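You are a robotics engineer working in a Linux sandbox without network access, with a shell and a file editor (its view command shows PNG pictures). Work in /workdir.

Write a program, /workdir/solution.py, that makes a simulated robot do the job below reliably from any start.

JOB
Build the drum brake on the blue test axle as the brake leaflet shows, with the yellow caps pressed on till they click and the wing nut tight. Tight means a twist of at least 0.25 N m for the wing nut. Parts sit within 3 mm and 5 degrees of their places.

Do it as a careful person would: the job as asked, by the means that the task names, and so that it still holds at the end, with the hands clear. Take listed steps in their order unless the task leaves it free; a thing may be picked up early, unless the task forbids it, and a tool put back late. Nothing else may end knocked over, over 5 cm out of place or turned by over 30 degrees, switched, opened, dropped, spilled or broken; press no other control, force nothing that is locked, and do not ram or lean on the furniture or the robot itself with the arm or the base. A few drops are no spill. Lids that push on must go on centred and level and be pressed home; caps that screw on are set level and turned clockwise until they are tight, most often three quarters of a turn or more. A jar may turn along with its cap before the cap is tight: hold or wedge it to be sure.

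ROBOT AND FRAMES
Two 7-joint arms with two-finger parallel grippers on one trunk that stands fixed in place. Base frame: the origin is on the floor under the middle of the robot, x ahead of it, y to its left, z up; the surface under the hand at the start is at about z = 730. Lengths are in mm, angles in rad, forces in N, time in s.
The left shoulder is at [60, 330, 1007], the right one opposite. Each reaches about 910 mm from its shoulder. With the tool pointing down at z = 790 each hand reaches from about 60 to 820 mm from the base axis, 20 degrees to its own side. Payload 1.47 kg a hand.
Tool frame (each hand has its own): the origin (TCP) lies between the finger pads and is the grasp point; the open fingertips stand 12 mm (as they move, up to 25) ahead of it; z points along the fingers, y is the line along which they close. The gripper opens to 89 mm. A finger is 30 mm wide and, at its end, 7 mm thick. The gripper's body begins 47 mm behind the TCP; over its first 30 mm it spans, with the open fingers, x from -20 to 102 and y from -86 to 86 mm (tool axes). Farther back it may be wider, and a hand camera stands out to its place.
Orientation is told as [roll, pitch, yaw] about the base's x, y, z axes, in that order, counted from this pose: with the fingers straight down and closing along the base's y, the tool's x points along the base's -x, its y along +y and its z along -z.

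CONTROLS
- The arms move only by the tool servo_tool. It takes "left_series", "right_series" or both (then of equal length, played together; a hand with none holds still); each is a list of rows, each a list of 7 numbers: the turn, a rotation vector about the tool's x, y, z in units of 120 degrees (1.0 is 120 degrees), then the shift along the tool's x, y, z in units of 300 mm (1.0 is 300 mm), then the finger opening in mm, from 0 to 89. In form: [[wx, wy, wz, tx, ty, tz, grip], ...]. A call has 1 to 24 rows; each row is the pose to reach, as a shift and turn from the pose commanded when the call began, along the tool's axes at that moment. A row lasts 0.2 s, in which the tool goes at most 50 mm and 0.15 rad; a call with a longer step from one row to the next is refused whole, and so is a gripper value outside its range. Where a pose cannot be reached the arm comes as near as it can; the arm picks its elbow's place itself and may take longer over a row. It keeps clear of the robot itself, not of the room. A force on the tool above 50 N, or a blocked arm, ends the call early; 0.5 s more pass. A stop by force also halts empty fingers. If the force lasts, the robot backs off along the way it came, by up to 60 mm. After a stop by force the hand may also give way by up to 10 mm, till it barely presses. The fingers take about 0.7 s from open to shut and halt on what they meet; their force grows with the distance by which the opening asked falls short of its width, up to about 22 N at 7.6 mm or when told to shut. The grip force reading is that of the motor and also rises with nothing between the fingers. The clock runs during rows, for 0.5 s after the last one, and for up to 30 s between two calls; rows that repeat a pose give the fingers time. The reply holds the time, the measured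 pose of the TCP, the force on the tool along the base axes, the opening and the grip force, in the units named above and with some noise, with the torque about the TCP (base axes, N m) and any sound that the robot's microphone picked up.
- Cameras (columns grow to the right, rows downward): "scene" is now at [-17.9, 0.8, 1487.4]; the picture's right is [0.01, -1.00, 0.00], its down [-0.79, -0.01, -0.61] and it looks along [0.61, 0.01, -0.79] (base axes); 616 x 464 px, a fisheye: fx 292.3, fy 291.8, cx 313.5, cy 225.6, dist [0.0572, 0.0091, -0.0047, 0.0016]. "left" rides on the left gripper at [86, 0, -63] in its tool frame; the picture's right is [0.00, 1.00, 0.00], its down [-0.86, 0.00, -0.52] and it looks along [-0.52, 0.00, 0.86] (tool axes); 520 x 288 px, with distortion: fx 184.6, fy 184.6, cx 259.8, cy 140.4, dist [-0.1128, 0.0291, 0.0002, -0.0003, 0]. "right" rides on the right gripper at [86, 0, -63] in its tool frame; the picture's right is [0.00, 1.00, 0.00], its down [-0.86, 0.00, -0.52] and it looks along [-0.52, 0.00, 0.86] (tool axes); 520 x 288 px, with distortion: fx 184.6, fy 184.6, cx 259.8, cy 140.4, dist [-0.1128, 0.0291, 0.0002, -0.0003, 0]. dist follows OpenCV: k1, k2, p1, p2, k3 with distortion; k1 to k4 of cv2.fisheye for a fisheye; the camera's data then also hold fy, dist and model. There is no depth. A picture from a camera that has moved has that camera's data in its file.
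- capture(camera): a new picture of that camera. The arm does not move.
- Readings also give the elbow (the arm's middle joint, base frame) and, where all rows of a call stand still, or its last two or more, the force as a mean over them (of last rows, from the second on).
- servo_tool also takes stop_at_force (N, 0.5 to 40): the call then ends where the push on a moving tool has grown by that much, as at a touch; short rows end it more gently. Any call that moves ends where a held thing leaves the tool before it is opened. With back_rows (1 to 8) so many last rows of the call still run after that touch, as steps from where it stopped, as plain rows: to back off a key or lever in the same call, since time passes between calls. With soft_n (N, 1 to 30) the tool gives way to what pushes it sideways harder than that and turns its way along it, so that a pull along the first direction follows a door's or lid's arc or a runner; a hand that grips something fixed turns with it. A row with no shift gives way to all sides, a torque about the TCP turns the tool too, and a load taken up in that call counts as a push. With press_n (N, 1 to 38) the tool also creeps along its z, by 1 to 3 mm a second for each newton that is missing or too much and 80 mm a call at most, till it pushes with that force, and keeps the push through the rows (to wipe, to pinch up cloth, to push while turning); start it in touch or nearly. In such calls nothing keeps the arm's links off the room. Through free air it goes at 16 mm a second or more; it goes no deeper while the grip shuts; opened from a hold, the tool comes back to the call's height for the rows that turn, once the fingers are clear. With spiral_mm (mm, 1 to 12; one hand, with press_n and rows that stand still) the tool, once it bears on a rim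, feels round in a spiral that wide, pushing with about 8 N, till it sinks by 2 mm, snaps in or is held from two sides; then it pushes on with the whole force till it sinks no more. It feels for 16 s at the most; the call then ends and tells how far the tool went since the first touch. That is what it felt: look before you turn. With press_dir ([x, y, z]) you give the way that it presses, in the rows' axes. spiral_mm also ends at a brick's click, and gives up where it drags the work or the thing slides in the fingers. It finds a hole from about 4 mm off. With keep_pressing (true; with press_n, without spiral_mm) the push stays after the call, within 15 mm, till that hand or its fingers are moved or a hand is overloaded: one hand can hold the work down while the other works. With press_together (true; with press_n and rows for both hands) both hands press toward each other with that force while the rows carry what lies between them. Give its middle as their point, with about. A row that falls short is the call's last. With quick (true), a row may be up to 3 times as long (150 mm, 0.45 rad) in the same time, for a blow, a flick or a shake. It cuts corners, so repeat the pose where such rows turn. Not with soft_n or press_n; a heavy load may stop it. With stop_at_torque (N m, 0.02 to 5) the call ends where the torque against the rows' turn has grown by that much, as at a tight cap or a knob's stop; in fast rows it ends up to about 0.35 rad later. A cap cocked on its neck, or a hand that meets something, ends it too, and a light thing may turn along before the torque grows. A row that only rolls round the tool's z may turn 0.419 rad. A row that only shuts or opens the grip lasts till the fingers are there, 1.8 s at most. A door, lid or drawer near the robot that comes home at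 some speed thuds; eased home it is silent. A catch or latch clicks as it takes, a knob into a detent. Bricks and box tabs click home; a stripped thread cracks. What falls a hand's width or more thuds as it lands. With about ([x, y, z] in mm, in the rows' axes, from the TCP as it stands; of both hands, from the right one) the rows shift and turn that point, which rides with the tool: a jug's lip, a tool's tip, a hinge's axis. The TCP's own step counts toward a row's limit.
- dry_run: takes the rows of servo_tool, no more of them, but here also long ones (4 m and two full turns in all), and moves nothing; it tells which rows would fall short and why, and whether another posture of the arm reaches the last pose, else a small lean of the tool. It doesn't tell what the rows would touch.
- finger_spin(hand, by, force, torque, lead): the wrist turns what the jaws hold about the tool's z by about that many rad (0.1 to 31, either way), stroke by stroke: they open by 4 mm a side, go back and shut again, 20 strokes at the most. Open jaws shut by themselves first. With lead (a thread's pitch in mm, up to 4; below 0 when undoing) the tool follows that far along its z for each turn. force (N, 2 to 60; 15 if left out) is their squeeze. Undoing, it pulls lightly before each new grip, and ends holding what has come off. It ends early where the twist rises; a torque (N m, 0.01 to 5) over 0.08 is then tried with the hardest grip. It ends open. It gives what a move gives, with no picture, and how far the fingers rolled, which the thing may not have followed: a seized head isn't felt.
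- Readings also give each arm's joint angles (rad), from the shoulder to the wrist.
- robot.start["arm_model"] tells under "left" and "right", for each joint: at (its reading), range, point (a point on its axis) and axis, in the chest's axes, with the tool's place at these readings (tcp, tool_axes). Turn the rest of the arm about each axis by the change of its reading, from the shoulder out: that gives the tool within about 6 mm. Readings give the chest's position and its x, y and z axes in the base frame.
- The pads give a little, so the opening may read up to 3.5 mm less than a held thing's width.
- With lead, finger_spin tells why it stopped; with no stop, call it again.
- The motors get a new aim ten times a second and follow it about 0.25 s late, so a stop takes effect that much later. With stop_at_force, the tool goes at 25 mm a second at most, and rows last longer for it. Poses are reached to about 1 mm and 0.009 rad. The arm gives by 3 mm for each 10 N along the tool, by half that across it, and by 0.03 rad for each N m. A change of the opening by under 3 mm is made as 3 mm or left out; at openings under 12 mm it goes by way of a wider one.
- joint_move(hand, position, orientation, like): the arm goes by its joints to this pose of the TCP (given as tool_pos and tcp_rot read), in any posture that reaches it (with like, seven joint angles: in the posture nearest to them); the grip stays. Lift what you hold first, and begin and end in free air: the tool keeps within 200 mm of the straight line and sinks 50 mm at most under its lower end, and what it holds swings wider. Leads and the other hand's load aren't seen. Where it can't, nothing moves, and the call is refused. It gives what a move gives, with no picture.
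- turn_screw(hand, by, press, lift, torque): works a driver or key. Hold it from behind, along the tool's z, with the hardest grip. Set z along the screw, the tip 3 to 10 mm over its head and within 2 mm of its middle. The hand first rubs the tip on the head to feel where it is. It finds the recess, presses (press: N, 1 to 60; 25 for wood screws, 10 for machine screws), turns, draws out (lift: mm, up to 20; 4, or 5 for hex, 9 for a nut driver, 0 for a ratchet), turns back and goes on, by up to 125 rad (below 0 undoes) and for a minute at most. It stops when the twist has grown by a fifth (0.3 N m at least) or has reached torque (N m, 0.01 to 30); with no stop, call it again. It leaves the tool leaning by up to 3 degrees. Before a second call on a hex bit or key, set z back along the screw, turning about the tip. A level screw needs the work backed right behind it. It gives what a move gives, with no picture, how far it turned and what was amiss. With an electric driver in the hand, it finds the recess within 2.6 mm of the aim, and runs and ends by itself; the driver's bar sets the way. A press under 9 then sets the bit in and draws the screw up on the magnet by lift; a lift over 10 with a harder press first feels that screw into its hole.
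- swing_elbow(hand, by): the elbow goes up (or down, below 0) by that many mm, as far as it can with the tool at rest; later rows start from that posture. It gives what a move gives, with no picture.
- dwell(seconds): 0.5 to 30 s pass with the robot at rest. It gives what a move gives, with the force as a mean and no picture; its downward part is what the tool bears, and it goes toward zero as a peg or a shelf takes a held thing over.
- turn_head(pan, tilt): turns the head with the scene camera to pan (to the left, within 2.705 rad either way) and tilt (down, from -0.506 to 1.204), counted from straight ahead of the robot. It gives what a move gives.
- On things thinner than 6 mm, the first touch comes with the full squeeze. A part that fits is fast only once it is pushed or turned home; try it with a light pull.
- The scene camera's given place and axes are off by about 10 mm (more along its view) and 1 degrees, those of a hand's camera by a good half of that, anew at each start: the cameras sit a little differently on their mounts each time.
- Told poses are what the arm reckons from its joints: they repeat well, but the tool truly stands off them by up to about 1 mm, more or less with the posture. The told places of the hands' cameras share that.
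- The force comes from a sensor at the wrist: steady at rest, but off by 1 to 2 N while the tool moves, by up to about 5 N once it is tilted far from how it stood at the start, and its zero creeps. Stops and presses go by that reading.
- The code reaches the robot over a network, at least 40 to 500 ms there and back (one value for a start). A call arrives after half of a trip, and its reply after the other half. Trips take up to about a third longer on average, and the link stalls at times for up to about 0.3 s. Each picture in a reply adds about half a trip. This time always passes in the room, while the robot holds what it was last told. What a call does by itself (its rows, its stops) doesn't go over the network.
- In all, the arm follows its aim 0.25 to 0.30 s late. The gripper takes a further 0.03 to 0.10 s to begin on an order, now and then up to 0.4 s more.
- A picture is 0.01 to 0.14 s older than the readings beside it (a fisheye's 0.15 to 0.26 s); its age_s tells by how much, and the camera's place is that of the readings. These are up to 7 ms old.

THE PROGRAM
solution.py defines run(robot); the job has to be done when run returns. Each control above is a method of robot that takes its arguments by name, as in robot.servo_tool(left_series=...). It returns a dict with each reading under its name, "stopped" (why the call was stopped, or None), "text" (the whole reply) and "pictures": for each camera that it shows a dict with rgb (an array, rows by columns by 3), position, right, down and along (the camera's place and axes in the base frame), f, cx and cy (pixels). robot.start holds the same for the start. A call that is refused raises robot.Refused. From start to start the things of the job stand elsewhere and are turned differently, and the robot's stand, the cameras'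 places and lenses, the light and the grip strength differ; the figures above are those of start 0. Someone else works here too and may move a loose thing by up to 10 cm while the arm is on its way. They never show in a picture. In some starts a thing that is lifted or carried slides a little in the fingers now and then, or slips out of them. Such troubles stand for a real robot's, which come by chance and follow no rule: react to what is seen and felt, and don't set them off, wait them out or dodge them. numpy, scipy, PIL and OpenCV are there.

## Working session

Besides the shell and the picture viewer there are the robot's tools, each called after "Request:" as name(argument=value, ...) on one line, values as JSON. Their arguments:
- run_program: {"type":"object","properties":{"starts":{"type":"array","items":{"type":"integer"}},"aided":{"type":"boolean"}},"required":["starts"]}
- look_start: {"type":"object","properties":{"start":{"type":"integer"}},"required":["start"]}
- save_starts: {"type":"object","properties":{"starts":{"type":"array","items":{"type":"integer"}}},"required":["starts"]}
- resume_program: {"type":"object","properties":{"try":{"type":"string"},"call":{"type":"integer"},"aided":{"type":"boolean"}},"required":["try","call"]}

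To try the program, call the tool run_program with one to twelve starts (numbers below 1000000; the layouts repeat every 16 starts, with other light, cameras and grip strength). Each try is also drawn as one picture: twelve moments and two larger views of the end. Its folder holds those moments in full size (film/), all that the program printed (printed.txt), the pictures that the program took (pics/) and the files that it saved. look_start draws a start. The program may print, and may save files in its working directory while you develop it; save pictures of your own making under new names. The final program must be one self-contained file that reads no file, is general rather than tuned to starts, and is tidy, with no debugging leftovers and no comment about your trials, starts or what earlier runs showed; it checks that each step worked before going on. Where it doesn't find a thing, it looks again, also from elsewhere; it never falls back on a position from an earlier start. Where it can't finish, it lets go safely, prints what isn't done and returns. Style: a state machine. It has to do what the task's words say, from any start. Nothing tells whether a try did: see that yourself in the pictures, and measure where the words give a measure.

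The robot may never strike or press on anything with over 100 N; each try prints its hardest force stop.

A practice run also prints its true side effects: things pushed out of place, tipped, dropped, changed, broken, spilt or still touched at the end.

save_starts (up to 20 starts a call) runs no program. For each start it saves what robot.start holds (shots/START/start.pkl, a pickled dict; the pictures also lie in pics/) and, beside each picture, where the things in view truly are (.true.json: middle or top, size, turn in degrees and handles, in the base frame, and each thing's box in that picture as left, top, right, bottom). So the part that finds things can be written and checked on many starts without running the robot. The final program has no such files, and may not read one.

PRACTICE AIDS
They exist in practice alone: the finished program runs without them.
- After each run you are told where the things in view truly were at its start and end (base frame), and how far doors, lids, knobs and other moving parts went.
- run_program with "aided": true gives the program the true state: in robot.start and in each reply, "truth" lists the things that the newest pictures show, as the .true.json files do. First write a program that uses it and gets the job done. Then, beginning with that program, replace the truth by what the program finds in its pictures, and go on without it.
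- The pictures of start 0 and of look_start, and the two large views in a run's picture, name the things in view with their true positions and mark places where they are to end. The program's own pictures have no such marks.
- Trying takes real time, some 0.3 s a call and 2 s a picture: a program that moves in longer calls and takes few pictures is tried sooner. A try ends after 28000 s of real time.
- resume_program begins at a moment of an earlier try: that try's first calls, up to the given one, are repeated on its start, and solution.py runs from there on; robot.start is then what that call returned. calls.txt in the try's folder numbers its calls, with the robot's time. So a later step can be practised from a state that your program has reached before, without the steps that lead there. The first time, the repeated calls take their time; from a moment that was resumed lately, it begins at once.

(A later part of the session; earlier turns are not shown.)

```bash
cd /workdir/dev && cat p50_hand.py && cat x_dev.py && cat dv.py t14.py t15.py
```

```text
# ---------------------------------------------------------------------------
# One arm with its gripper and camera.
# ---------------------------------------------------------------------------

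class Dropped(Exception):
    """The held part has left the fingers."""


class Snag(Exception):
    """A move or a step did not go as planned."""


def lean_of(R):
    """The turn, as a vector, that takes a tool from straight down to where R points it."""
    return unit(np.cross(-UP, R[:, 2])) * math.acos(np.clip(-R[2, 2], -1, 1))


def yaw_of(R):
    return heading(-(turn(-lean_of(R)) @ R)[:, 0])


def rise(T, boxes, points, floor=TABLE):
    """How far boxes in the frame T must go up to be clear above the floor and the points."""
    corners = apply(T, box_corners(boxes)).reshape(-1, 3)
    low, high = corners.min(0), corners.max(0)
    near = (points[:, 2] > low[2] - 25) & ((points[:, :2] > low[:2]) & (points[:, :2] < high[:2])).all(1)
    local = apply(inv(T), points[near]).astype(np.float32)
    down = np.where(np.abs(T[2, :3]) < 1e-6, 1e-6, -T[2, :3])
    enter, leave = -np.inf, np.inf
    for k in range(3):
        first, last = np.sort(boxes[:, :, k] / down[k], 1).astype(np.float32).T
        start = local[:, k] / np.float32(down[k])
        enter, leave = np.maximum(enter, first[:, None] - start), np.minimum(leave, last[:, None] - start)
    return float(leave[enter < leave].max(initial=max(floor - low[2], -25)))


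def grown(boxes, margin):
    return boxes + [[-margin], [margin]]


def cover(points, cell=24):
    """A few boxes that hold all the points between them."""
    columns = np.floor(points[:, :2] / cell).astype(int) @ [1, 1000]
    return np.array([(inside.min(0), inside.max(0)) for column in np.unique(columns) for inside in [points[columns == column]]])


def between(A, B, step, turn_step=0.14):
    """Poses on the straight way from A to B, without A."""
    shift, spin = B[:3, 3] - A[:3, 3], turn_vector(A[:3, :3].T @ B[:3, :3])
    n = max(1, math.ceil(np.linalg.norm(shift) / step), math.ceil(np.linalg.norm(spin) / turn_step))
    return [pose(A[:3, 3] + shift * k / n, A[:3, :3] @ turn(spin * k / n)) for k in range(1, n + 1)]


class Hand:
    FLANGE, WRIST_OFFSET, ARM = 247.0, 76.0, 649.0

    def __init__(self, robot, side):
        self.robot, self.side = robot, side
        self.sign = 1 if side == 'left' else -1
        self.shoulder = np.array([60.0, 330.0 * self.sign, 1007.0])
        self.home = pose([300, 430 * self.sign, 1020], rz(rad(70 * self.sign)) @ DOWN)
        self.mount, self.wood, self.axle = np.eye(4), None, None
        self.load = self.grasp = self.load_width = None
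        self.refused, self.heard, self.idle = [], '', np.zeros((2, 3))
        self.note(robot.start)
        self.aim, self.opening = self.at, min(WIDE, self.width)

    def note(self, reply):
        def reading(name):
            return np.array(reply[f'{self.side}_{name}'], float)

        self.at = pose(reading('tool_pos'), Rotation.from_euler('xyz', reading('tcp_rot')).as_matrix() @ DOWN)
        self.force, self.torque = reading('wrist_force'), reading('ft_torque')
        self.width, self.joints = float(reading('gripper_width')), reading('joint angles')
        self.heard += str(reply.get('heard') or '')

    @property
    def push(self):
        """The force on the tool, beyond what it bore when it last stood in free air."""
        return self.force - self.idle[0]

    @property
    def wrench(self):
        return self.torque - self.idle[1]

    def look(self):
        return Picture(self.robot.capture(camera=self.side)['pictures'][self.side], self)

    # What the arm can reach.

    def bearing(self, T):
        return heading(T[:3, 3] - self.FLANGE * T[:3, 2] - self.shoulder)

    def wrist_turn(self, T):
        """The last joint's angle: it ends at 0 and at a full turn, where the camera faces the elbow."""
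        return (yaw_of(T[:3, :3]) - self.bearing(T)) % (2 * PI)

    def present_turn(self):
        joint = PI + self.sign * self.joints[6]
        return joint + wrap(self.wrist_turn(self.aim) - joint)

    def wound(self, most):
        """Whether the arm has wound away from its natural posture, in which every joint has travel to spare."""
        aside = max(abs(self.joints[0] + self.sign * self.bearing(self.at)), abs(self.joints[2]))
        return aside > most or abs(self.joints[4]) > 1.6 and self.joints[5] < 0

    def slack(self, T):
        """How many mm the arm has to spare at a pose; below 0 where it cannot take it."""
        if any(np.linalg.norm(T[:2, 3] - other[:2, 3]) < 25 and np.trace(T[:3, :3].T @ other[:3, :3]) > 2.93
               for other in self.refused):
            return -1.0
        arm = T[:3, 3] - self.FLANGE * T[:3, 2] - self.shoulder
        along = arm @ T[:3, 2]
        stretch = math.hypot(np.linalg.norm(arm - along * T[:3, 2]) - self.WRIST_OFFSET, along)
        fold = math.atan2(np.linalg.norm(np.cross(arm, T[:3, 2])), along)
        return min(self.ARM - 8 - stretch, stretch - 150, arm[0] - 60, 600 + self.sign * arm[1],
                   200 * (rad(155) - abs(self.wrist_turn(T) - PI)), 200 * (rad(140) - fold), 200 * (fold - rad(25)))

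    def forearm_meets(self, T, points):
        """Whether points stand where the forearm may come down, on its way from the shoulder to a pose."""
        flange = T[:3, 3] - self.FLANGE * T[:3, 2]
        along, aside, _ = ((points - flange) @ rz(heading(self.shoulder - flange))).T
        return bool(((along > 0) & (np.abs(aside) < 110) & (points[:, 2] > flange[2] - 121 + 0.4 * along)).any())

    # Moves.

    def rows(self, poses):
        """The poses as rows for the robot, with turns that run on smoothly past a half turn."""
        rows, last = [], np.zeros(3)
        for T in poses:
            shift, spin = np.split(untwist(inv(self.aim) @ T), 2)
            last = min(spin, spin - 2 * PI * unit(spin), key=lambda option: np.linalg.norm(option - last))
            rows.append([*map(float, last / rad(120)), *map(float, shift / 300), float(self.opening)])
        return {self.side + '_series': rows}

    def play(self, poses, **options):
        """Goes through the poses; tells whether a stop that was asked for ended it."""
        while poses:
            chunk, poses = poses[:24], poses[24:]
            reply = self.robot.servo_tool(**self.rows(chunk), **options)
            self.note(reply)
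            stopped = reply['stopped'] or ''
            self.aim = self.at if stopped else chunk[-1]
            if self.load and ('left the tool' in stopped or self.width < self.load_width - 4.5):
                raise Dropped
            if 'left the tool' in stopped:
                reached = np.argmin([np.linalg.norm(untwist(inv(self.at) @ T) * [1, 1, 1, 100, 100, 100]) for T in chunk])
                poses = between(self.at, chunk[reached], 10.0) + chunk[reached + 1:] + poses
            elif stopped and 'asked' not in stopped and 'spiral_mm' not in options:
                raise Snag(stopped)
            elif stopped:
                return True
        return False

    def move(self, T, step=40.0, rest=0, **options):
        return self.play(between(self.aim, T, step) + [T] * rest, **options)

    def move_by(self, shift, step=40.0, **options):
        return self.move(shifted(self.aim, shift), step, **options)

    def settle(self, T, step=15.0, within=0.6):
        """Goes to a pose in free air and corrects what is left over."""
        self.move(T, step, rest=1)
        for _ in range(3):
            error, skew = self.at[:3, 3] - T[:3, 3], turn_vector(self.at[:3, :3] @ T[:3, :3].T)
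            if np.linalg.norm(error * [1, 1, 0.5]) < within and np.abs(skew).max() < 0.012:
                break
            if np.linalg.norm(error) > 15 or np.linalg.norm(skew) > 0.1:
                self.aim = self.at
                raise Snag('the arm fell short')
            self.aim = pose(T[:3, 3] + np.where(np.abs(error) > 1.5, 1, 0.7) * error,
                            turn(np.where(np.abs(skew) > 0.009, skew, 0)) @ T[:3, :3])
            self.move(T, step, rest=1)
        self.idle = np.array([self.force, self.torque])

    def unwind(self, goal, most):
        """Raises the elbow of a wound arm, else takes up the natural posture anew; tells whether that was done."""
        if not self.wound(most):
            return False
        self.note(self.robot.swing_elbow(hand=self.side, by=400))
        self.aim = self.at
        natural = [-self.sign * self.bearing(goal), 0, 0, 2.1, 0, 1.3, self.sign * (self.wrist_turn(goal) - PI)]
        for height in (30, 55, 80, 105):
            if not self.wound(most):
                break
            ready = self.shoulder + rz(self.bearing(goal)) @ [420, 0, height]
            self.move_by(UP * max(0, TABLE + 190 - self.aim[2, 3]))
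            self.move(pose(ready, self.aim[:3, :3]))
            with suppress(self.robot.Refused):
                self.note(self.robot.joint_move(hand=self.side, position=ready.tolist(), like=natural,
                                                orientation=[0.0, 0.0, yaw_of(goal[:3, :3])]))
            self.aim = self.at
        return not self.wound(most)

    def lower(self, z, step, force):
        """Goes straight down to a height; tells whether something stopped it on the way."""
        return z < self.aim[2, 3] - 0.1 and self.move_by(UP * (z - self.aim[2, 3]), step, rest=1, stop_at_force=force)

    def bear_down(self, force, rows, **options):
        """Presses straight down with a force, for the time of so many rows."""
        self.play([self.aim] * rows, press_n=force, press_dir=(-self.aim[2, :3]).tolist(), **options)
        self.aim = self.at

    def set_fingers(self, opening):
        self.opening = opening
        self.play([self.aim] * 3)

    def grip(self, width):
        """Grips with full force; the fingers lengthen as they shut, so they go no farther than that takes."""
        self.set_fingers(width - 12 if width > 25 else 0)

    def boxes(self):
        more = cover(apply(self.grasp, self.load.shape.points)) if self.load else finger_boxes(self.opening)
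        return np.vstack([finger_boxes(self.width), BODY_BOXES, more])

    def cruise(self, T, boxes, obstacles):
        """The height at which to pass a place: low with a load, which then has not far to fall."""
        if not self.load:
            return T[2, 3] + max(0, rise(T, boxes, obstacles, TABLE + 40))
        low = shifted(T, UP * (TABLE - T[2, 3]))
        return TABLE + rise(low, boxes, obstacles)

    def route(self, goal, obstacles, corners=()):
        """Poses that lead up, over the obstacles and down to the goal, with the wrist turning the way it can."""
        start = self.aim
        ends = [np.r_[T[:3, 3], lean_of(T[:3, :3]), self.bearing(T) + wrist]
                for T, wrist in ((start, self.present_turn()), (goal, self.wrist_turn(goal)))]
        way = ends[1] - ends[0]
        step, margin = (28.0, 12.0) if self.load else (42.0, 14.0)
        track = np.array([start[:2, 3], *corners, goal[:2, 3]])
        lengths = np.r_[0, np.cumsum(np.linalg.norm(np.diff(track, axis=0), axis=1) + 1e-6)]
        n = max(1, math.ceil(math.hypot(lengths[-1], way[2]) / step), math.ceil(np.linalg.norm(way[3:]) / 0.13))
        stages = np.linspace(*ends, n + 1)
        for k in (0, 1):
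            stages[:, k] = np.interp(np.linspace(0, lengths[-1], n + 1), lengths, track[:, k])
        poses = [pose(v[:3], turn(v[3:6]) @ rz(v[6]) @ DOWN) for v in stages]
        boxes = grown(self.boxes(), margin)
        heights = ndimage.maximum_filter1d([self.cruise(T, boxes, obstacles) for T in poses], 3)
        heights[[0, -1]] = np.maximum(heights[[0, -1]], [start[2, 3], goal[2, 3]])
        heights = (heights - step * np.abs(np.subtract.outer(range(n + 1), range(n + 1)))).max(1)
        over = [shifted(T, UP * (z - T[2, 3])) for T, z in zip(poses, heights)]
        path = between(start, over[0], step / 2) + [over[0]] if heights[0] > start[2, 3] + 1 else []
        for A, B in zip(over, over[1:]):
            path += between(A, B, 48.0, 0.148)
        return path + ([over[-1]] + between(over[-1], goal, step / 2) if heights[-1] > goal[2, 3] + 1 else [])

    def can_follow(self, path):
        picks = sorted({*np.linspace(0, len(path) - 1, 12).astype(int)})
        return 'short' not in self.robot.dry_run(**self.rows([path[k] for k in picks]))['text']

    def reach(self, goal, obstacles, corners=(), winding=None):
        """Goes over the obstacles to the goal, by way of the corners if it can; tells whether it got there.

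        An arm that arrives wound by more than winding is sorted out."""
        path = self.route(goal, obstacles, corners)
        if self.can_follow(path):
            self.play(path + [goal] * 2)
            if winding and self.unwind(goal, winding) and not self.is_at(goal):
                return self.reach(goal, obstacles)
            if self.is_at(goal):
                return True
            self.aim = self.at
        elif len(corners) or self.unwind(goal, 0.4):
            return self.reach(goal, obstacles)
        self.refused.append(goal)
        return False

    def is_at(self, T):
        error = untwist(inv(T) @ self.at)
        return np.linalg.norm(error[:3]) < 12 and np.linalg.norm(error[3:]) < 0.1

    def go(self, goal, obstacles, corners=()):
        if not self.reach(goal, obstacles, corners):
            raise Snag('out of reach')

    def clear_of(self, T, obstacles, margin):
        """The pose, raised as far as the hand and its load need to be clear."""
        return shifted(T, UP * max(0, rise(T, grown(self.boxes(), margin), obstacles)))

    def sight(self, work, target, distance, obstacles, winding):
        """Pictures of a point in the posture that will work on it, so that the arm's own error drops out."""
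        pictures = []
        for direction in ((0.2, -0.34, 1), (-0.2, -0.34, 1), (0, 0.08, 1)):
            for shortening in (1, 0.5, 0):
                ray = LENS[:3, :3] @ unit(shortening * np.array(direction) + (1 - shortening) * np.array([0, 0.08, 1]))
                T = self.clear_of(pose(target - work[:3, :3] @ (LENS[:3, 3] + distance * ray), work[:3, :3]), obstacles, 15)
                if self.slack(T) > -6 and self.reach(T, obstacles, winding=winding):
                    pictures.append(self.look())
                    break
        if not pictures or not self.can_follow([work]):
            self.refused.append(work)
            raise Snag('out of reach')
        return pictures

    def view(self, target, distance, obstacles, stances):
        """Takes a picture of a point from the cheapest stance that the arm can take, or gives None.

        A stance is a cost, the tool's yaw and its pitch; the pitch STEEP looks straight down."""
        present, boxes, choices = self.present_turn(), grown(self.boxes(), 14.0), []
        for cost, yaw, pitch in stances:
            R = rz(yaw) @ ry(pitch) @ DOWN
            T = pose(target - R @ (LENS[:3, 3] + distance * SIGHT), R)
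            slack = self.slack(T)
            if slack > 0:
                choices.append((cost + 0.25 * abs(self.wrist_turn(T) - present) + 0.02 * max(0, 30 - slack), T))
        tries = 0
        for _, T in sorted(choices, key=lambda choice: choice[0]):
            if tries < 8 and self.slack(T) > 0 and rise(T, boxes, obstacles, TABLE + 30) <= 0:
                tries += 1
                if self.reach(T, obstacles, winding=1.1):
                    return self.look()
        return None


# ---- development hooks (not part of the final program)
import resource as _rs, fcntl as _fc, os as _os, pickle as _pk, time as _tm, traceback as _tb
np.set_printoptions(precision=2, suppress=True, linewidth=200)
_LOG = open('trace.txt', 'w'); _JL = open('joints.txt', 'w'); _N = [0, 0.0]; _PICS = []; _T0 = _tm.process_time(); _R0 = _tm.time()
_print = print
def _w(*a): _print(*a, file=_LOG, flush=True)
def _d(T): return 'None' if T is None else '%s%s' % (T[:3, 3].round(1), np.degrees(Rotation.from_matrix(T[:3, :3]).as_euler('xyz')).round(1))
def print(*a):
    _w('   PRINT', *a)
    if not str(a[0]).startswith('check') and 'fitted' not in str(a[0]): _print(*a)
class _Rob:
    def __init__(s, r): s.r = r; s.Refused = r.Refused; s.start = r.start
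    def __getattr__(s, n):
        def f(**k):
            out = getattr(s.r, n)(**k); _N[0] += 1; _N[1] = out.get('t', _N[1])
            if n in ('joint_move', 'swing_elbow'): _w('    ', n, _N[0], k['hand'], out['stopped'], out[k['hand'] + '_joint angles'], out[k['hand'] + '_elbow'], out[k['hand'] + '_tool_pos'], out[k['hand'] + '_wrist_force'], out['text'][:200] if out['stopped'] else '')
            if n == 'servo_tool':
                side = 'left' if 'left_series' in k else 'right'; _print(_N[0], side, *out[side + '_joint angles'], *out[side + '_elbow'], *out[side + '_tool_pos'], *out[side + '_tcp_rot'], file=_JL, flush=True)
            if n == 'dry_run' and 'short' in out['text']: _w('     dry:', out['text'][:230])
            if n == 'servo_tool' and (out['stopped'] or out.get('heard') or _N[2:] and _N[2]):
                side = 'left' if 'left_series' in k else 'right'; h = _JOB.hands[side == 'right']
                _w('     #%d' % _N[0], {a: b for a, b in k.items() if 'series' not in a and a != 'press_dir'}, len(k[side + '_series']), apply(inv(_JOB.axle), out[side + '_tool_pos']).round(1), 'F', (np.array(out[side + '_wrist_force']) - h.idle[0]).round(1), 'M', (np.array(out[side + '_ft_torque']) - h.idle[1]).round(3) * 1000, 'w', out[side + '_gripper_width'], (out['stopped'] or '')[:40], out.get('heard') or '', (out['stopped'] or '')[28:150] if 'spiral_mm' in k else '')
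            return out
        return f
_look = Hand.look
def _lk(s):
    p = _look(s); p.number = _N[0]; _PICS.append((_N[0], s.side, s.width)); _w('     pic', _N[0], s.side); return p
Hand.look = _lk
_near = Finder.near
def _nr(s, kind, T):
    f = _near(s, kind, T); _w('     near', kind.name, 'score %.0f match %.2f moved %.1f' % (f.score, f.match, kind.apart(f.T, T)), _d(f.T)); return f
Finder.near = _nr
_expl = Finder.explain
def _ex(s, cloud, kinds):
    fs = _expl(s, cloud, kinds)
    if fs: _w('     cloud', len(cloud), cloud.mean(0).round(), '; '.join('%s %.0f %.2f' % (f.kind.name, f.score, f.match) for f in fs[:3]), _d(fs[0].T))
    return fs
Finder.explain = _ex
_rec = Job.recognise
def _rc(s, pictures, *a):
    if len(pictures) < 12: return _rec(s, pictures, *a)
    while True:
        for k in range(2):
            with open('/tmp/survey%d.lock' % k, 'w') as f:
                try: _fc.flock(f, _fc.LOCK_EX | _fc.LOCK_NB)
                except OSError: continue
                out = _rec(s, pictures, *a)
                for p in pictures: p.__dict__.pop('tones', 0), p.__dict__.pop('contrasts', 0)
                __import__('ctypes').CDLL(None).malloc_trim(0)
                return out
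        __import__('select').select([], [], [], 2)
Job.recognise = _rc
_STATES = []; _RESUME = _EXTRA = _SKEW = None
def _snapshot(j, name):
    return dict(state=name, call=_N[0], axle=j.axle, board=j.board, parts=[(p.name, p.T, p in j.done, p.fast) for p in j.parts], steps=13 - len(j.done), done=[j.parts.index(p) for p in j.done], more=(list(j.hints), j.clearing, j.shaken),
                part=j.parts.index(j.part) if j.part else None, hand=j.hand.side if j.hand else None, 
                hands=[(h.mount, h.wood) for h in j.hands])
def _hook(name):
    f = getattr(Job, name)
    def g(s):
        _STATES.append(_snapshot(s, name)); _N[2:] = [name in ('insert', 'drop_on', 'seat_shoe', 'turn_in_place', 'fasten', 'set_down', 'press', 'close_shoes')]
        _w('%s #%d t%.0f cpu%.0f' % (name.upper(), _N[0], _N[1], _tm.process_time() - _T0), s.part.name if s.part and name != 'choose' else '', s.hand.joints[:3] if s.hand and name in ('pick', 'recover') else '')
        if name in ('choose', 'give_up'): _pk.dump(dict(states=_STATES, pics=_PICS, ground=s.ground and s.ground.__dict__), open('states.pkl', 'wb'))
        out = f(s)
        if name == 'decide' and s.plan:
            p = s.plan; _w('     plan', p.hand.side, 'cost %.2f' % p.cost, 'w', p.grasp.width, 'open', p.opening, p.release, 'fall %.1f' % p.fall, 'tool', _d(p.grasp.tool @ pose(R=DOWN)), 'goal', _d(p.goal))
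        if name == 'measure_seat' and _SKEW: s.seat = _SKEW(s)
        if name == 'measure_seat' and s.step.carrier == 'shoes': _w('     posts', [apply(inv(s.axle) @ s.fitted(n).T, (34 * k, s.step.seat[1], 0))[:2] for n, k in SHOES.items()])
        if name == 'measure_seat': _w('     axle', _d(s.axle), 'seat', _d(inv(s.axle) @ s.seat))
        if name == 'pick' and s.hand.load: _w('     held w', s.hand.width, 'grasp err', untwist(s.hand.grasp @ s.plan.grasp.tool).round(2))
        return out
    g.__name__ = name; setattr(Job, name, g)
for _n in 'find_base survey choose search inspect decide measure_seat close_shoes audit take_back make_room extract pick set_down insert drop_on seat_shoe turn_in_place press fasten check lose recover give_up finish'.split():
    _hook(_n)
def run(robot):
    global _JOB
    _JOB = j = Job(_Rob(robot))
    if _RESUME:
        c = _RESUME['snap']; _N[0] = _RESUME['call']; j.axle, j.board = c['axle'], c['board']; j.hints, j.clearing, j.shaken = c.get('more', ([], False, False))
        for p, v in zip(j.parts, c['parts']): p.T, p.fast = v[1], len(v) > 3 and v[3]
        j.done = [j.parts[k] for k in c.get('done', [k for k, v in enumerate(c['parts']) if v[2]])]; j.part = None if c['part'] is None else j.parts[c['part']]
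        j.hand = c['hand'] and j.hands[c['hand'] == 'right']
        for h, v in zip(j.hands, c['hands']):
            h.mount, h.wood = v[:2]
        j.ground = Ground.__new__(Ground); j.ground.__dict__.update(_RESUME['ground'])
        j.find_base = (lambda: _EXTRA(j)) if _EXTRA else getattr(j, c['state'])
    try: j.run()
    except Exception: _w(_tb.format_exc()); _print(_tb.format_exc()[-900:])
    g = j.ground
    _pk.dump(dict(states=_STATES, pics=_PICS, ground=g and g.__dict__), open('states.pkl', 'wb'))
    _print('left', 13 - len(j.done), 'rss', _rs.getrusage(0).ru_maxrss // 1024, 'cpu %.0f' % (_tm.process_time() - _T0), 'real %.0f' % (_tm.time() - _R0), _tm.strftime('%H:%M'))
# development helpers on top of the real modules
import json,glob,sys,os,time
sys.path.insert(0,'/workdir/dev')
_src=''.join(open(f).read() for f in sorted(glob.glob('/workdir/dev/p[0-9][0-9]_*.py')))
exec(compile(_src,'sol','exec'))
np.set_printoptions(precision=2,suppress=True,linewidth=200)
class FakeHand:
    def __init__(s,side='right',mount=None): s.side=side; s.mount=np.eye(4) if mount is None else np.array(mount); s.width=89
def load(f,hand,opening=89):
    d=json.load(open(f[:-4]+'.json')); d['rgb']=cv2.imread(f)[...,::-1]
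    if hand: hand.width=opening
    p=Picture(d,hand); p.name=f.split('/')[-1][:-4]; p.raw=d['rgb']; return p
def pics(run,hand,*ns,opening=89): return [load(glob.glob(f'/workdir/runs/{run}*/pics/{n:03d}_*.png')[0],hand,opening) for n in ns]
def show(p,things=(),sc=3,size=None,others=(),mask=False,crop=True):
    uvs=[p.project(apply(T,p.outline(s,T,others)[0])) for s,T in things]; al=np.vstack(uvs) if uvs else np.zeros((0,2))
    lo,hi=np.array([0,0]),p.size
    if crop and len(al): lo=np.clip(al.min(0)-12,0,p.size-20).astype(int); hi=np.clip(al.max(0)+12,lo+10,p.size).astype(int)
    if size: sc=min(size[0]/(hi[0]-lo[0]),size[1]/(hi[1]-lo[1]))
    im=(255*(p.raw[...,::-1]/255)**0.8).astype(np.uint8)
    if mask: im[~p.unmasked]=im[~p.unmasked]//2+np.array([90,0,90],np.uint8)
    im=cv2.resize(im[lo[1]:hi[1],lo[0]:hi[0]],None,fx=sc,fy=sc,interpolation=cv2.INTER_CUBIC)
    for uv,c in zip(uvs,[(0,255,0),(255,255,0),(255,0,255),(0,128,255)]*9):
        for u in (uv-lo+0.5)*sc-0.5: cv2.circle(im,(int(u[0]*16),int(u[1]*16)),int(min(13,6*sc)),c,-1,cv2.LINE_AA,4)
    cv2.putText(im,p.name,(4,14),0,0.45,(255,255,255),1); return im
def sheet(ims,cols,out='/workdir/pics/m.png'):
    H=max(i.shape[0] for i in ims); W=max(i.shape[1] for i in ims)
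    g=np.zeros(((len(ims)+cols-1)//cols*H,cols*W,3),np.uint8)
    for k,i in enumerate(ims): g[k//cols*H:k//cols*H+i.shape[0],k%cols*W:k%cols*W+i.shape[1]]=i
    cv2.imwrite(out,g)
def desc(T): return '%s rpy %s'%(T[:3,3],np.degrees(Rotation.from_matrix(T[:3,:3]).as_euler('xyz')))
import pickle
def loadlog(run):
    log=pickle.load(open(glob.glob(f'/workdir/runs/{run}*/log.pkl')[0],'rb'))
    H={'left':FakeHand('left'),'right':FakeHand('right'),None:None}; out=[]
    for k,(tag,side,w,d) in enumerate(log):
        h=H[side]
        if h: h.width=w
        p=Picture(d,h); p.name=f'{k}{side[0] if side else "s"}'; p.raw=d['rgb']; p.tag=tag; p.side=side; out.append(p)
    return H,out
NAMES={'backing plate':'plate','brake cam':'cam','leading shoe':'leading shoe','trailing shoe':'trailing shoe','return spring':'spring','link plate':'link','axle sleeve':'sleeve','brake drum':'drum','axle washer':'washer','pin cap':'cap','wing nut':'nut','brake parts board':'board'}
def truth(k):
    out={}
    for f in glob.glob(f'/workdir/shots/{k%16}/pics/*.true.json'):
        d=json.load(open(f))
        for t in (d if isinstance(d,list) else d.get('things',d)):
            if t['name'] in NAMES: out[(t['name'],tuple(t['centre']))]=t
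    res=[]
    for t in out.values():
        kind=NAMES[t['name']]; R=rz(rad(t['yaw'])); res.append((kind,pose(np.array(t['centre'])-R@SHAPES[kind].middle,R),t))
    return res
def calibrated(run):
    H,P=loadlog(run); f='/workdir/dev/cache_%s.pkl'%run
    if os.path.exists(f): c=pickle.load(open(f,'rb'))
    else:
        near=blue_patches(P[0])[0][0][:3,3]; c={}
        for s in ('left','right'):
            A=calibrate(H[s],[p for p in P if p.side==s and p.tag=='calib'],near); c[s]=(A,H[s].mount,H[s].wood)
        pickle.dump(c,open(f,'wb'))
    for s in c: H[s].axle,H[s].mount,H[s].wood=c[s]
    return H,P[1:]
def session(run, upto=10**9, since=0):
    """pictures of a try with the hands' calibration of its last state"""
    d=glob.glob(f'/workdir/runs/{run}*')[0]; S=pickle.load(open(d+'/states.pkl','rb')); last=S['states'][-1]
    H={s:FakeHand(s,v[0]) for s,v in zip(('left','right'),last['hands'])}
    for h,v in zip(H.values(),last['hands']): h.wood=v[1]
    files=[f for f in sorted(glob.glob(d+'/pics/*.png'),key=lambda f:int(f.split('/')[-1].split('_')[0])) if 'scene' not in f and '/000_' not in f]
    P=[]
    for f,(n,side,w) in zip(files,S['pics']):
        if since<=n<=upto: p=load(f,H[side],w); p.number=n; p.side=side; P.append(p)
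    g=Ground.__new__(Ground); g.__dict__.update(S['ground'] or {})
    return S['states'],H,P,g
# offline survey recognition: t14.py [-p] RUN...
from dv import *
import resource,cProfile,pstats
def survey(run):
    if run.startswith('020'):
        H,P=calibrated(run); A=H['right'].axle; k=int(run.split('start')[1])
    else:
        S,H,P,g=session(run,10**9 if 0 else [s for s in pickle.load(open(glob.glob(f'/workdir/runs/{run}*')[0]+'/states.pkl','rb'))['states'] if s['state']=='choose'][0]['call']); A=[s for s in S if s['state']=='choose'][0]['axle']; k=int(run.split('start')[1])
    for p in P: del p.raw
    j=Job.__new__(Job); j.parts=[Part(s.name) for s in STEPS]; j.axle=A; j.board=None; j.done=[]
    t=time.process_time(); j.ground=Ground(P,A); j.board=find_board(j.ground,P,j.things())
    hints=j.recognise(P,A[:2,3]-[310,500],A[:2,3]+[370,450])
    T=truth(k); out=[]
    for name,at in [(p.name,p.T) for p in j.parts]+[('board',j.board)]:
        if at is None: out.append(name+' MISSING'); continue
        e=min([np.linalg.norm(apply(at,SHAPES[name].middle)-t['centre']) for n,_,t in T if n==name] or [-1])
        if e>4 or e<0: out.append('%s %.0f'%(name,e))
    print(run,len(P),'cpu %.0f'%(time.process_time()-t),'rss %.0f'%(resource.getrusage(0).ru_maxrss/1024),'foreign %d'%j.ground.foreign.sum(),out,np.array(hints).round().tolist(),flush=True)
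    return j
if __name__=='__main__':
    a=sys.argv[1:]
    if a[0]=='-p':
        cProfile.run('survey(a[1])','/tmp/prof'); pstats.Stats('/tmp/prof').sort_stats('cumtime').print_stats(32)
    else:
        for r in a: survey(r)
# planning from a stored state: t15.py RUN [state index]
from dv import *
class FakeRobot:
    start={f'{s}_{k}':v for s in('left','right') for k,v in dict(tool_pos=[300,0,1000],tcp_rot=[0,0,0],wrist_force=[0,0,0],ft_torque=[0,0,0],gripper_width=89).items()}|{'left_joint angles':[0]*7,'right_joint angles':[0]*7}
def job(run,k=-1):
    S=pickle.load(open(glob.glob(f'/workdir/runs/{run}*')[0]+'/states.pkl','rb')); c=S['states'][k]
    j=Job(FakeRobot()); j.axle,j.board=c['axle'],c['board']
    for p,v in zip(j.parts,c['parts']): p.T=v[1]
    j.done=[j.parts[k] for k in c.get('done', [k for k, v in enumerate(c['parts']) if v[2]])]; j.part=None if c['part'] is None else j.parts[c['part']]
    j.ground=Ground.__new__(Ground); j.ground.__dict__.update(S['ground']); return j
def tell(p,part):
    if not p: return 'None'
    return '%s cost %.2f w %.1f open %.1f fall %.1f lean %.0f -> %s'%(p.hand.side,p.cost,p.grasp.width,p.opening,p.fall,np.degrees(lean(part.T@p.grasp.tool)),'seat' if p.goal is None else desc(p.goal)+' tilt %.0f lean %.0f'%(np.degrees(tilt(p.goal)),np.degrees(lean(p.goal@p.grasp.tool))))
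if __name__=='__main__':
    j=job(sys.argv[1]); part=j.part
    for it in range(4):
        t=time.time(); pl=Planner(part,[(h,0) for h in j.hands],j.obstacles(part),[]); p=pl.to_seat(j.step,j.seat_of(j.step)) or pl.to_table(j.free_spots(part,part.middle))
        print(desc(part.T),tell(p,part),'%.1fs'%(time.time()-t))
        if not p or p.goal is None: break
        R=part.kind.levelled(p.goal[:3,:3]) if tilt(p.goal)<0.7 else p.goal[:3,:3]; part.T=pose(np.r_[apply(p.goal,part.shape.middle)[:2],TABLE+part.kind.depth(R)]-R@part.shape.middle,R)
```

```bash
cd /workdir/dev && cat tr.sh; W=190 sh tr.sh 036_start333 | grep -v "^ cloud\|swing_elbow\|joint_move\|^ #" | head -150
```

```text
# tr.sh RUN [from-pattern]: compact trace
f=$(ls -d /workdir/runs/$1* | head -1)/trace.txt
grep -v "^     pic\|^CHOOSE\|^DECIDE\|^MEASURE\|^     axle" $f | sed 's/stopped in row/STOP/; s/(left hand): //; s/(right hand): //; s/stop_at_//; s/  */ /g; s/\[ /[/g; s/PRINT //' | cut -c1-${W:-170}
FIND_BASE #0 t0 cpu0 
SURVEY #6 t10 cpu0 
INSPECT #112 t166 cpu51 cap 
 near cap score 899 match 0.85 moved 0.6 [463.6 -50.1 738.5][0. 0. 0.]
 plan right cost 0.64 w 14.6 open 28.6 24.6 fall 0.0 tool [0. 0. 27.6][0. 0. 75.] goal [563.5 -35.5 730. ][0. 0. 0.]
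PICK #121 t216 cpu58 cap [0.99 0.38 -0.36]
 held w 14.7 grasp err [-0.05 0.15 -0.86 0.01 -0. -0. ]
EXTRACT #139 t249 cpu58 cap 
SET_DOWN #140 t250 cpu58 cap 
 check held cap [0.58 60.56] 0 [0.59 0.61 0.36 0.6 0.64] [-0. 0.01 0.34 -0. 0.01 -0. ]
INSPECT #150 t267 cpu59 plate 
 near plate score 42973 match 0.80 moved 0.8 [356.6 207.3 730.5][0. -0. 51.4]
 plan left cost 0.50 w 27.6 open 41.6 37.6 fall 1.6 tool [0. 0. 31.9][0. 0. -157.5] goal None
PICK #173 t309 cpu60 plate [0.5 0.33 0.21]
 held w 25.9 grasp err [0.19 0. 0.15 0. -0. 0. ]
EXTRACT #192 t340 cpu61 plate 
INSERT #192 t340 cpu61 plate 
 check held plate [0.78 2461.41] 0 [0.79 0.59 0.44 0.37 0.48 0.61 0.67 0.65 0.62] [-0.05 -0.09 -0.23 -0. 0. 0. ]
INSPECT #207 t373 cpu62 plate 
 near plate score 33439 match 0.82 moved 1.1 [459.7 -0.3 760.4][0. 0. -90.1]
CHECK #216 t390 cpu62 plate 
 check plate [0.15 0.29 0.24 0. -0. 0. ]
 plate fitted
INSPECT #216 t390 cpu62 cam 
 near cam score 1630 match 0.71 moved 1.5 [481.6 -288.7 740.6][0. 0. 87.8]
 plan right cost 0.07 w 7.6 open 21.6 17.6 fall 0.0 tool [0. 0. 54.9][0. 0. 90.] goal None
PICK #244 t443 cpu65 cam [0.43 0.27 0.29]
 held w 8.0 grasp err [-0.03 0. -0.7 0. 0. 0. ]
EXTRACT #262 t471 cpu65 cam 
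INSERT #262 t471 cpu65 cam 
 check held cam [0.58 69.76] 0 [0.71 0.44 0.26 0.62 0.7 ] [-0.02 -0.01 -1. 0. 0.01 0. ]
INSPECT #276 t497 cpu65 cam 
 near cam score 609 match 0.81 moved 1.2 [418.3 0.4 743.7][0. 0. 89.5]
CHECK #285 t512 cpu67 cam 
 check cam [0.29 0.39 -0.62 -0. -0. 3.14]
 cam fitted
INSPECT #285 t512 cpu67 leading shoe 
 near leading shoe score 13020 match 0.84 moved 0.6 [340.8 -318.8 730.5][0. -0. 79.7]
 plan right cost 0.86 w 9.7 open 23.7 15.7 fall 0.3 tool [50.1 0. 39.9][0. 0. 90.] goal None
PICK #310 t553 cpu69 leading shoe [0.76 0.27 -0.06]
 held w 10.1 grasp err [0.19 0. -0.67 0. 0. 0. ]
EXTRACT #330 t585 cpu70 leading shoe 
INSERT #330 t585 cpu70 leading shoe 
 check held leading shoe [0.79 879.47] 0 [0.84 0.51 0.38 0.44 0.5 ] [0.21 -0.26 -0.12 0. 0. 0.01]
INSPECT #349 t623 cpu70 leading shoe 
 near leading shoe score 5497 match 0.79 moved 1.1 [459.9 0.3 765.5][-0. -0. -90.1]
CHECK #358 t638 cpu71 leading shoe 
 check leading shoe [0.84 -0.28 0.56 0. -0. -0. ]
 leading shoe fitted
INSPECT #358 t638 cpu71 trailing shoe 
 near trailing shoe score 13412 match 0.83 moved 0.4 [340.4 -31.8 730.3][0. 0. -26.1]
 plan right cost 0.56 w 9.7 open 23.7 15.7 fall 0.3 tool [-50.1 0. 39.9][0. 0. -90.] goal None
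PICK #378 t672 cpu74 trailing shoe [0.97 0.33 -0.31]
 held w 10.1 grasp err [0.02 0. -0.74 0. 0. 0. ]
EXTRACT #395 t698 cpu74 trailing shoe 
INSERT #395 t698 cpu74 trailing shoe 
LOSE #397 t702 cpu74 trailing shoe 
 the trailing shoe slipped out
SEARCH #398 t704 cpu74 trailing shoe 
AUDIT #419 t742 cpu81 trailing shoe 
 near cam score 404 match 0.80 moved 1.5 [418.3 -0.6 746.4][0.6 0.7 88.9]
 check audit cam 0.6299291724287207 706.5413693133214 0.7986044459267613
INSPECT #431 t767 cpu88 trailing shoe 
 near trailing shoe score 10822 match 0.81 moved 103.8 [440. 172.3 752. ][-180. 0. 87.1]
 plan left cost 7.62 w 9.7 open 23.7 19.7 fall 0.0 tool [-50.1 -17. -17.7][180. -67.5 -90. ] goal [372.7 185.1 776.2][-68.8 0. 147.1]
PICK #440 t789 cpu98 trailing shoe [0.13 0.04 0.34]
 dry: left hand would fall short: row 12 (row 12: the arm would meet the robot's body; short by 9.0 mm and 0.0 rad; another posture of the arm reaches the last pose)
INSPECT #452 t818 cpu98 trailing shoe 
 near trailing shoe score -9291 match 0.07 moved 0.7 [440.2 172.5 752.5][-180. 0. 87.1]
SEARCH #467 t852 cpu100 trailing shoe 
INSPECT #479 t874 cpu105 trailing shoe 
 near trailing shoe score 9250 match 0.55 moved 1.3 [433.2 255.2 731.4][-0. 0. 66.6]
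 plan left cost 0.85 w 9.7 open 23.7 15.7 fall 0.3 tool [-50.1 0. 39.9][0. 0. 90.] goal None
PICK #498 t907 cpu108 trailing shoe [0.44 0.28 0.28]
 held w 10.1 grasp err [-0. 0. 0.63 0. 0. 0. ]
EXTRACT #517 t937 cpu108 trailing shoe 
INSERT #517 t937 cpu108 trailing shoe 
 check held trailing shoe [0.3 1018.67] 0 [0.48 0.29 0.31 0.37 0.35] [-0.41 -0.39 0.18 0. -0.01 -0.02]
 insert: the part does not go on
RECOVER #634 t1122 cpu109 trailing shoe [0.14 0.27 0.48]
 check held trailing shoe [0.45 1012.28] 0 [0.48 0.29 0.31 0.32 0.35] [-0.2 0.01 0.46 0. -0.02 -0.01]
AUDIT #648 t1148 cpu109 trailing shoe 
 near cam score 339 match 0.77 moved 1.7 [418.8 -0.6 746.5][-0. -0. -90.3]
 check audit cam 0.5838263400065766 716.3710994979194 0.7744135100877279
INSPECT #660 t1167 cpu114 trailing shoe 
 near trailing shoe score 9289 match 0.55 moved 1.4 [416.2 182.8 731.5][-0. 0. 66.]
 plan right cost 1.01 w 9.7 open 23.7 15.7 fall 0.3 tool [-50.1 0. 39.9][0. 0. -90.] goal None
PICK #693 t1227 cpu116 trailing shoe [0.66 0.31 0.01]
 held w 10.1 grasp err [-0.1 0. 0.7 0. 0. 0. ]
EXTRACT #713 t1260 cpu117 trailing shoe 
INSERT #713 t1260 cpu117 trailing shoe 
LOSE #715 t1264 cpu117 trailing shoe 
 the trailing shoe slipped out
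SEARCH #716 t1266 cpu117 trailing shoe 
AUDIT #730 t1290 cpu118 trailing shoe 
 near cam score 259 match 0.70 moved 1.1 [418. 0.7 745.7][-0.2 1.7 -90. ]
 check audit cam 0.6825997805449948 736.4759938318125 0.6960966729318365
INSPECT #742 t1311 cpu123 trailing shoe 
 near trailing shoe score 8912 match 0.56 moved 2.0 [515. 135.7 731.1][-0. 0. 29.3]
 plan right cost 0.94 w 9.7 open 23.7 15.7 fall 0.3 tool [-50.1 0. 39.9][0. 0. -90.] goal None
PICK #763 t1352 cpu125 trailing shoe [0.29 0.34 0.41]
 held w 10.1 grasp err [-0.18 0. 0.7 0. 0. 0. ]
EXTRACT #780 t1379 cpu125 trailing shoe 
INSERT #780 t1379 cpu125 trailing shoe 
 check held trailing shoe [0.33 928.78] 0 [0.48 0.31 0.24 0.35 0.35] [-0.07 0.11 -1.35 -0.01 -0.02 0.01]
LOSE #796 t1410 cpu126 trailing shoe 
 the trailing shoe slipped out
SEARCH #798 t1413 cpu126 trailing shoe 
 check axle search trailing shoe (np.float64(1205.0972315450474), np.float64(0.4743667841917905), array([469.32, 2.54, 801.85]))
AUDIT #824 t1462 cpu226 trailing shoe 
 near cam score 179 match 0.72 moved 1.2 [418.2 -1. 745.6][-0. 0. -89.2]
 check audit cam 0.5354634953241934 478.2743354511525 0.7164103470579889
INSPECT #836 t1511 cpu231 trailing shoe 
 near trailing shoe score 1465 match 0.51 moved 7.2 [466.5 4.5 802.9][-173.1 -13.3 -92.7]
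 plan left cost 8.41 w 9.7 open 23.7 19.7 fall 0.0 tool [-27.5 45.2 -17.7][180. -67.5 50. ] goal [423.8 174.9 780.4][61.2 -41.2 22.5]
PICK #845 t1532 cpu241 trailing shoe [-0.06 0.27 0.73]
 pick: the fingers met something
RECOVER #865 t1577 cpu242 trailing shoe [0.9 0.49 0.24]
AUDIT #871 t1591 cpu242 trailing shoe 
 near cam score 144 match 0.64 moved 3.4 [419.6 -2.4 746.9][-2.4 -0.2 88.9]
 check audit cam 0.508520472428913 505.8893020476148 0.6410175457715246
INSPECT #883 t1612 cpu248 trailing shoe 
 near trailing shoe score 2194 match 0.65 moved 4.6 [465.8 4.3 806.2][-173.3 -17.6 -93.2]
 plan left cost 8.57 w 9.7 open 23.7 19.7 fall 0.0 tool [-40.1 34.5 -17.7][180. -67.5 68. ] goal [433.1 164.2 780.3][67.2 -20.9 -4.2]
PICK #892 t1635 cpu253 trailing shoe [0.35 0.21 0.29]
 pick: the fingers stopped at 3.8 mm
RECOVER #925 t1704 cpu254 trailing shoe [-0.03 0.65 1.07]
AUDIT #936 t1728 cpu254 trailing shoe 
 near cam score 181 match 0.70 moved 4.1 [415.3 -3.2 745.7][2.8 1.8 87.9]
 check audit cam 0.5256878367597457 506.7444277000992 0.7042586854184407
INSPECT #948 t1749 cpu261 trailing shoe 
 near trailing shoe score 2573 match 0.68 moved 3.1 [464.7 4.7 809.9][-173.7 -22.3 -95.4]
 plan right cost 8.25 w 9.7 open 23.7 19.7 fall 0.0 tool [-19. -48.2 -20.7][180. 56.3 144. ] goal [384.6 137.2 780.4][-61.2 -41.2 -112.7]
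PICK #957 t1771 cpu267 trailing shoe [0.34 0.22 0.31]
 held w 7.7 grasp err [-0.47 0. -0.46 0. 0. 0. ]
EXTRACT #980 t1815 cpu267 trailing shoe 
SET_DOWN #981 t1818 cpu267 trailing shoe 
 check held trailing shoe [0.31 795.67] 0 [0.33 0.39 0.38 0.26 0.26] [0.07 0.28 -0.68 0.01 0. 0.01]
INSPECT #990 t1838 cpu268 trailing shoe 
 near trailing shoe score -3653 match 0.21 moved 3.1 [384.6 138. 779.1][-60.5 -40.2 -114.7]
SEARCH #1002 t1862 cpu269 trailing shoe 
AUDIT #1014 t1882 cpu271 trailing shoe 
 near cam score 310 match 0.73 moved 2.3 [417.3 -1.3 746.2][1. -0.8 91.9]
 check audit cam 0.44524138749904074 703.4244519528795 0.7309119550888453
INSPECT #1026 t1903 cpu276 trailing shoe 
 near trailing shoe score 10742 match 0.80 moved 103.5 [455. 203.1 752.4][-180. 0. 43.3]
 plan left cost 8.16 w 9.7 open 23.7 19.7 fall 0.0 tool [-49.3 19.2 -17.7][-180. -67.5 -130. ] goal [375. 170.1 756.1][-61.2 41.2 168.2]
PICK #1035 t1924 cpu283 trailing shoe [0.98 -0.03 -0.62]
 held w 8.0 grasp err [-0.42 0. 0.01 0. 0. 0. ]
EXTRACT #1071 t2009 cpu283 trailing shoe 
```

```bash
cd /workdir/dev && W=170 sh tr.sh 036_start333 | grep -v "^ cloud\|swing_elbow\|joint_move\|^ #\|^EXTRACT\|check audit\|near cam" | sed -n '135,190p'
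```

```text
 near trailing shoe score 13346 match 0.83 moved 24.8 [444.4 213.4 730.4][-0. 0. 15.6]
 plan right cost 0.89 w 9.7 open 23.7 15.7 fall 0.3 tool [-50.1 0. 39.9][0. 0. -90.] goal None
PICK #1160 t2188 cpu295 trailing shoe [0.67 0.31 0.01]
 held w 10.1 grasp err [-0.21 0. -0.28 0. 0. 0. ]
INSERT #1179 t2217 cpu295 trailing shoe 
 check held trailing shoe [0.56 929.04] 0 [0.74 0.42 0.31 0.43 0.43] [-0.11 0.35 0.06 -0. -0. 0.01]
INSPECT #1196 t2250 cpu296 trailing shoe 
 near trailing shoe score 4230 match 0.85 moved 1.0 [459.3 0.4 765.1][-0. 0. -89.8]
CHECK #1205 t2268 cpu297 trailing shoe 
 check trailing shoe [-0.5 0.03 0.7 0. -0. 0. ]
 trailing shoe fitted
CLOSE_SHOES #1205 t2268 cpu297 trailing shoe 
 check pinch 75.2 [-0.2 0.4 0.1]
INSPECT #1212 t2282 cpu297 spring 
 near spring score 2524 match 0.76 moved 3.1 [608.6 -226. 740.9][25.9 -12.9 118.4]
 plan right cost 6.60 w 9.4 open 18.4 19.4 fall 1.2 tool [25.6 0. 21. ][0. 56.3 0. ] goal [327.5 -59.5 734.6][0. 0. 121.4]
PICK #1221 t2298 cpu300 spring [0.65 0.49 -0.49]
 held w 10.1 grasp err [0.16 0.12 0.31 0.01 0. -0. ]
SET_DOWN #1242 t2334 cpu300 spring 
 check held spring [0.78 329.94] 0 [0.82 0.8 0.75 0.64 0.77] [-0.4 0.13 0.58 -0. -0.02 0. ]
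INSPECT #1252 t2354 cpu301 spring 
 near spring score 3087 match 0.85 moved 0.9 [327.5 -59.8 735.7][0. -0. 121.1]
 plan right cost 1.63 w 79 open 89.0 89.0 fall 10.5 tool [0. 0. 12.3][0. 0. 90.] goal None
 posts [array([33.48, -22.18]), array([-33.58, -22.58])]
PICK #1272 t2388 cpu304 spring [1.24 0.34 -0.58]
 held w 79.1 grasp err [0.31 -0.04 -0.65 -0. -0. 0. ]
INSERT #1289 t2414 cpu304 spring 
 check held spring [0.59 386.39] 0 [0.87 0.42 0.35 0.87 0.81] [-0.09 0.09 -0.71 0. -0.01 -0.01]
DROP_ON #1292 t2418 cpu305 spring 
 check tamp 0.5727189703314934 [0. -0.4 0.6]
INSPECT #1304 t2441 cpu305 spring 
 near spring score 1455 match 0.79 moved 0.5 [436.9 0.3 779.9][0. -0. 90.4]
CHECK #1313 t2457 cpu307 spring 
 check spring [-0.29 -0.29 0.47 -0. -0. -3.14]
 spring fitted
INSPECT #1313 t2457 cpu307 spring 
 near spring score 2991 match 0.85 moved 1.4 [582.7 -310.6 745.9][0. 0. 48.3]
 plan right cost 1.59 w 79 open 89.0 89.0 fall 10.5 tool [0. 0. 12.3][0. 0. -90.] goal None
 posts [array([33.51, 22.15]), array([-34.17, 21.5 ])]
PICK #1334 t2498 cpu311 spring [0.27 0.33 0.45]
 held w 79.1 grasp err [0.18 -0.02 -0.58 -0. 0. 0. ]
INSERT #1351 t2525 cpu311 spring 
 check held spring [0.65 371.3 ] 0 [0.76 0.43 0.4 0.75 0.68] [0.03 -0.07 0.09 -0.01 0.03 0.01]
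DROP_ON #1354 t2530 cpu311 spring 
 check tamp 0.28321381181649485 [-0.1 -0.2 0.6]
INSPECT #1368 t2555 cpu311 spring 
 near spring score 1476 match 0.77 moved 1.2 [482.1 0.2 780.6][0. -0. 90.]
CHECK #1377 t2570 cpu313 spring 
 check spring [0.14 0.6 0.84 0. 0. 3.14]
 spring fitted
INSPECT #1377 t2570 cpu313 link 
 near link score 1769 match 0.70 moved 0.6 [509.6 -209.7 747.7][0. 0. 89.9]
 plan right cost 0.68 w 43 open 57 53 fall 2.3 tool [0. 0. 21.4][0. 0. 90.] goal None
PICK #1397 t2604 cpu316 link [0.69 0.38 -0.04]
 held w 42.7 grasp err [0.35 0. 0.23 0. 0. 0. ]
INSERT #1417 t2633 cpu316 link 
```

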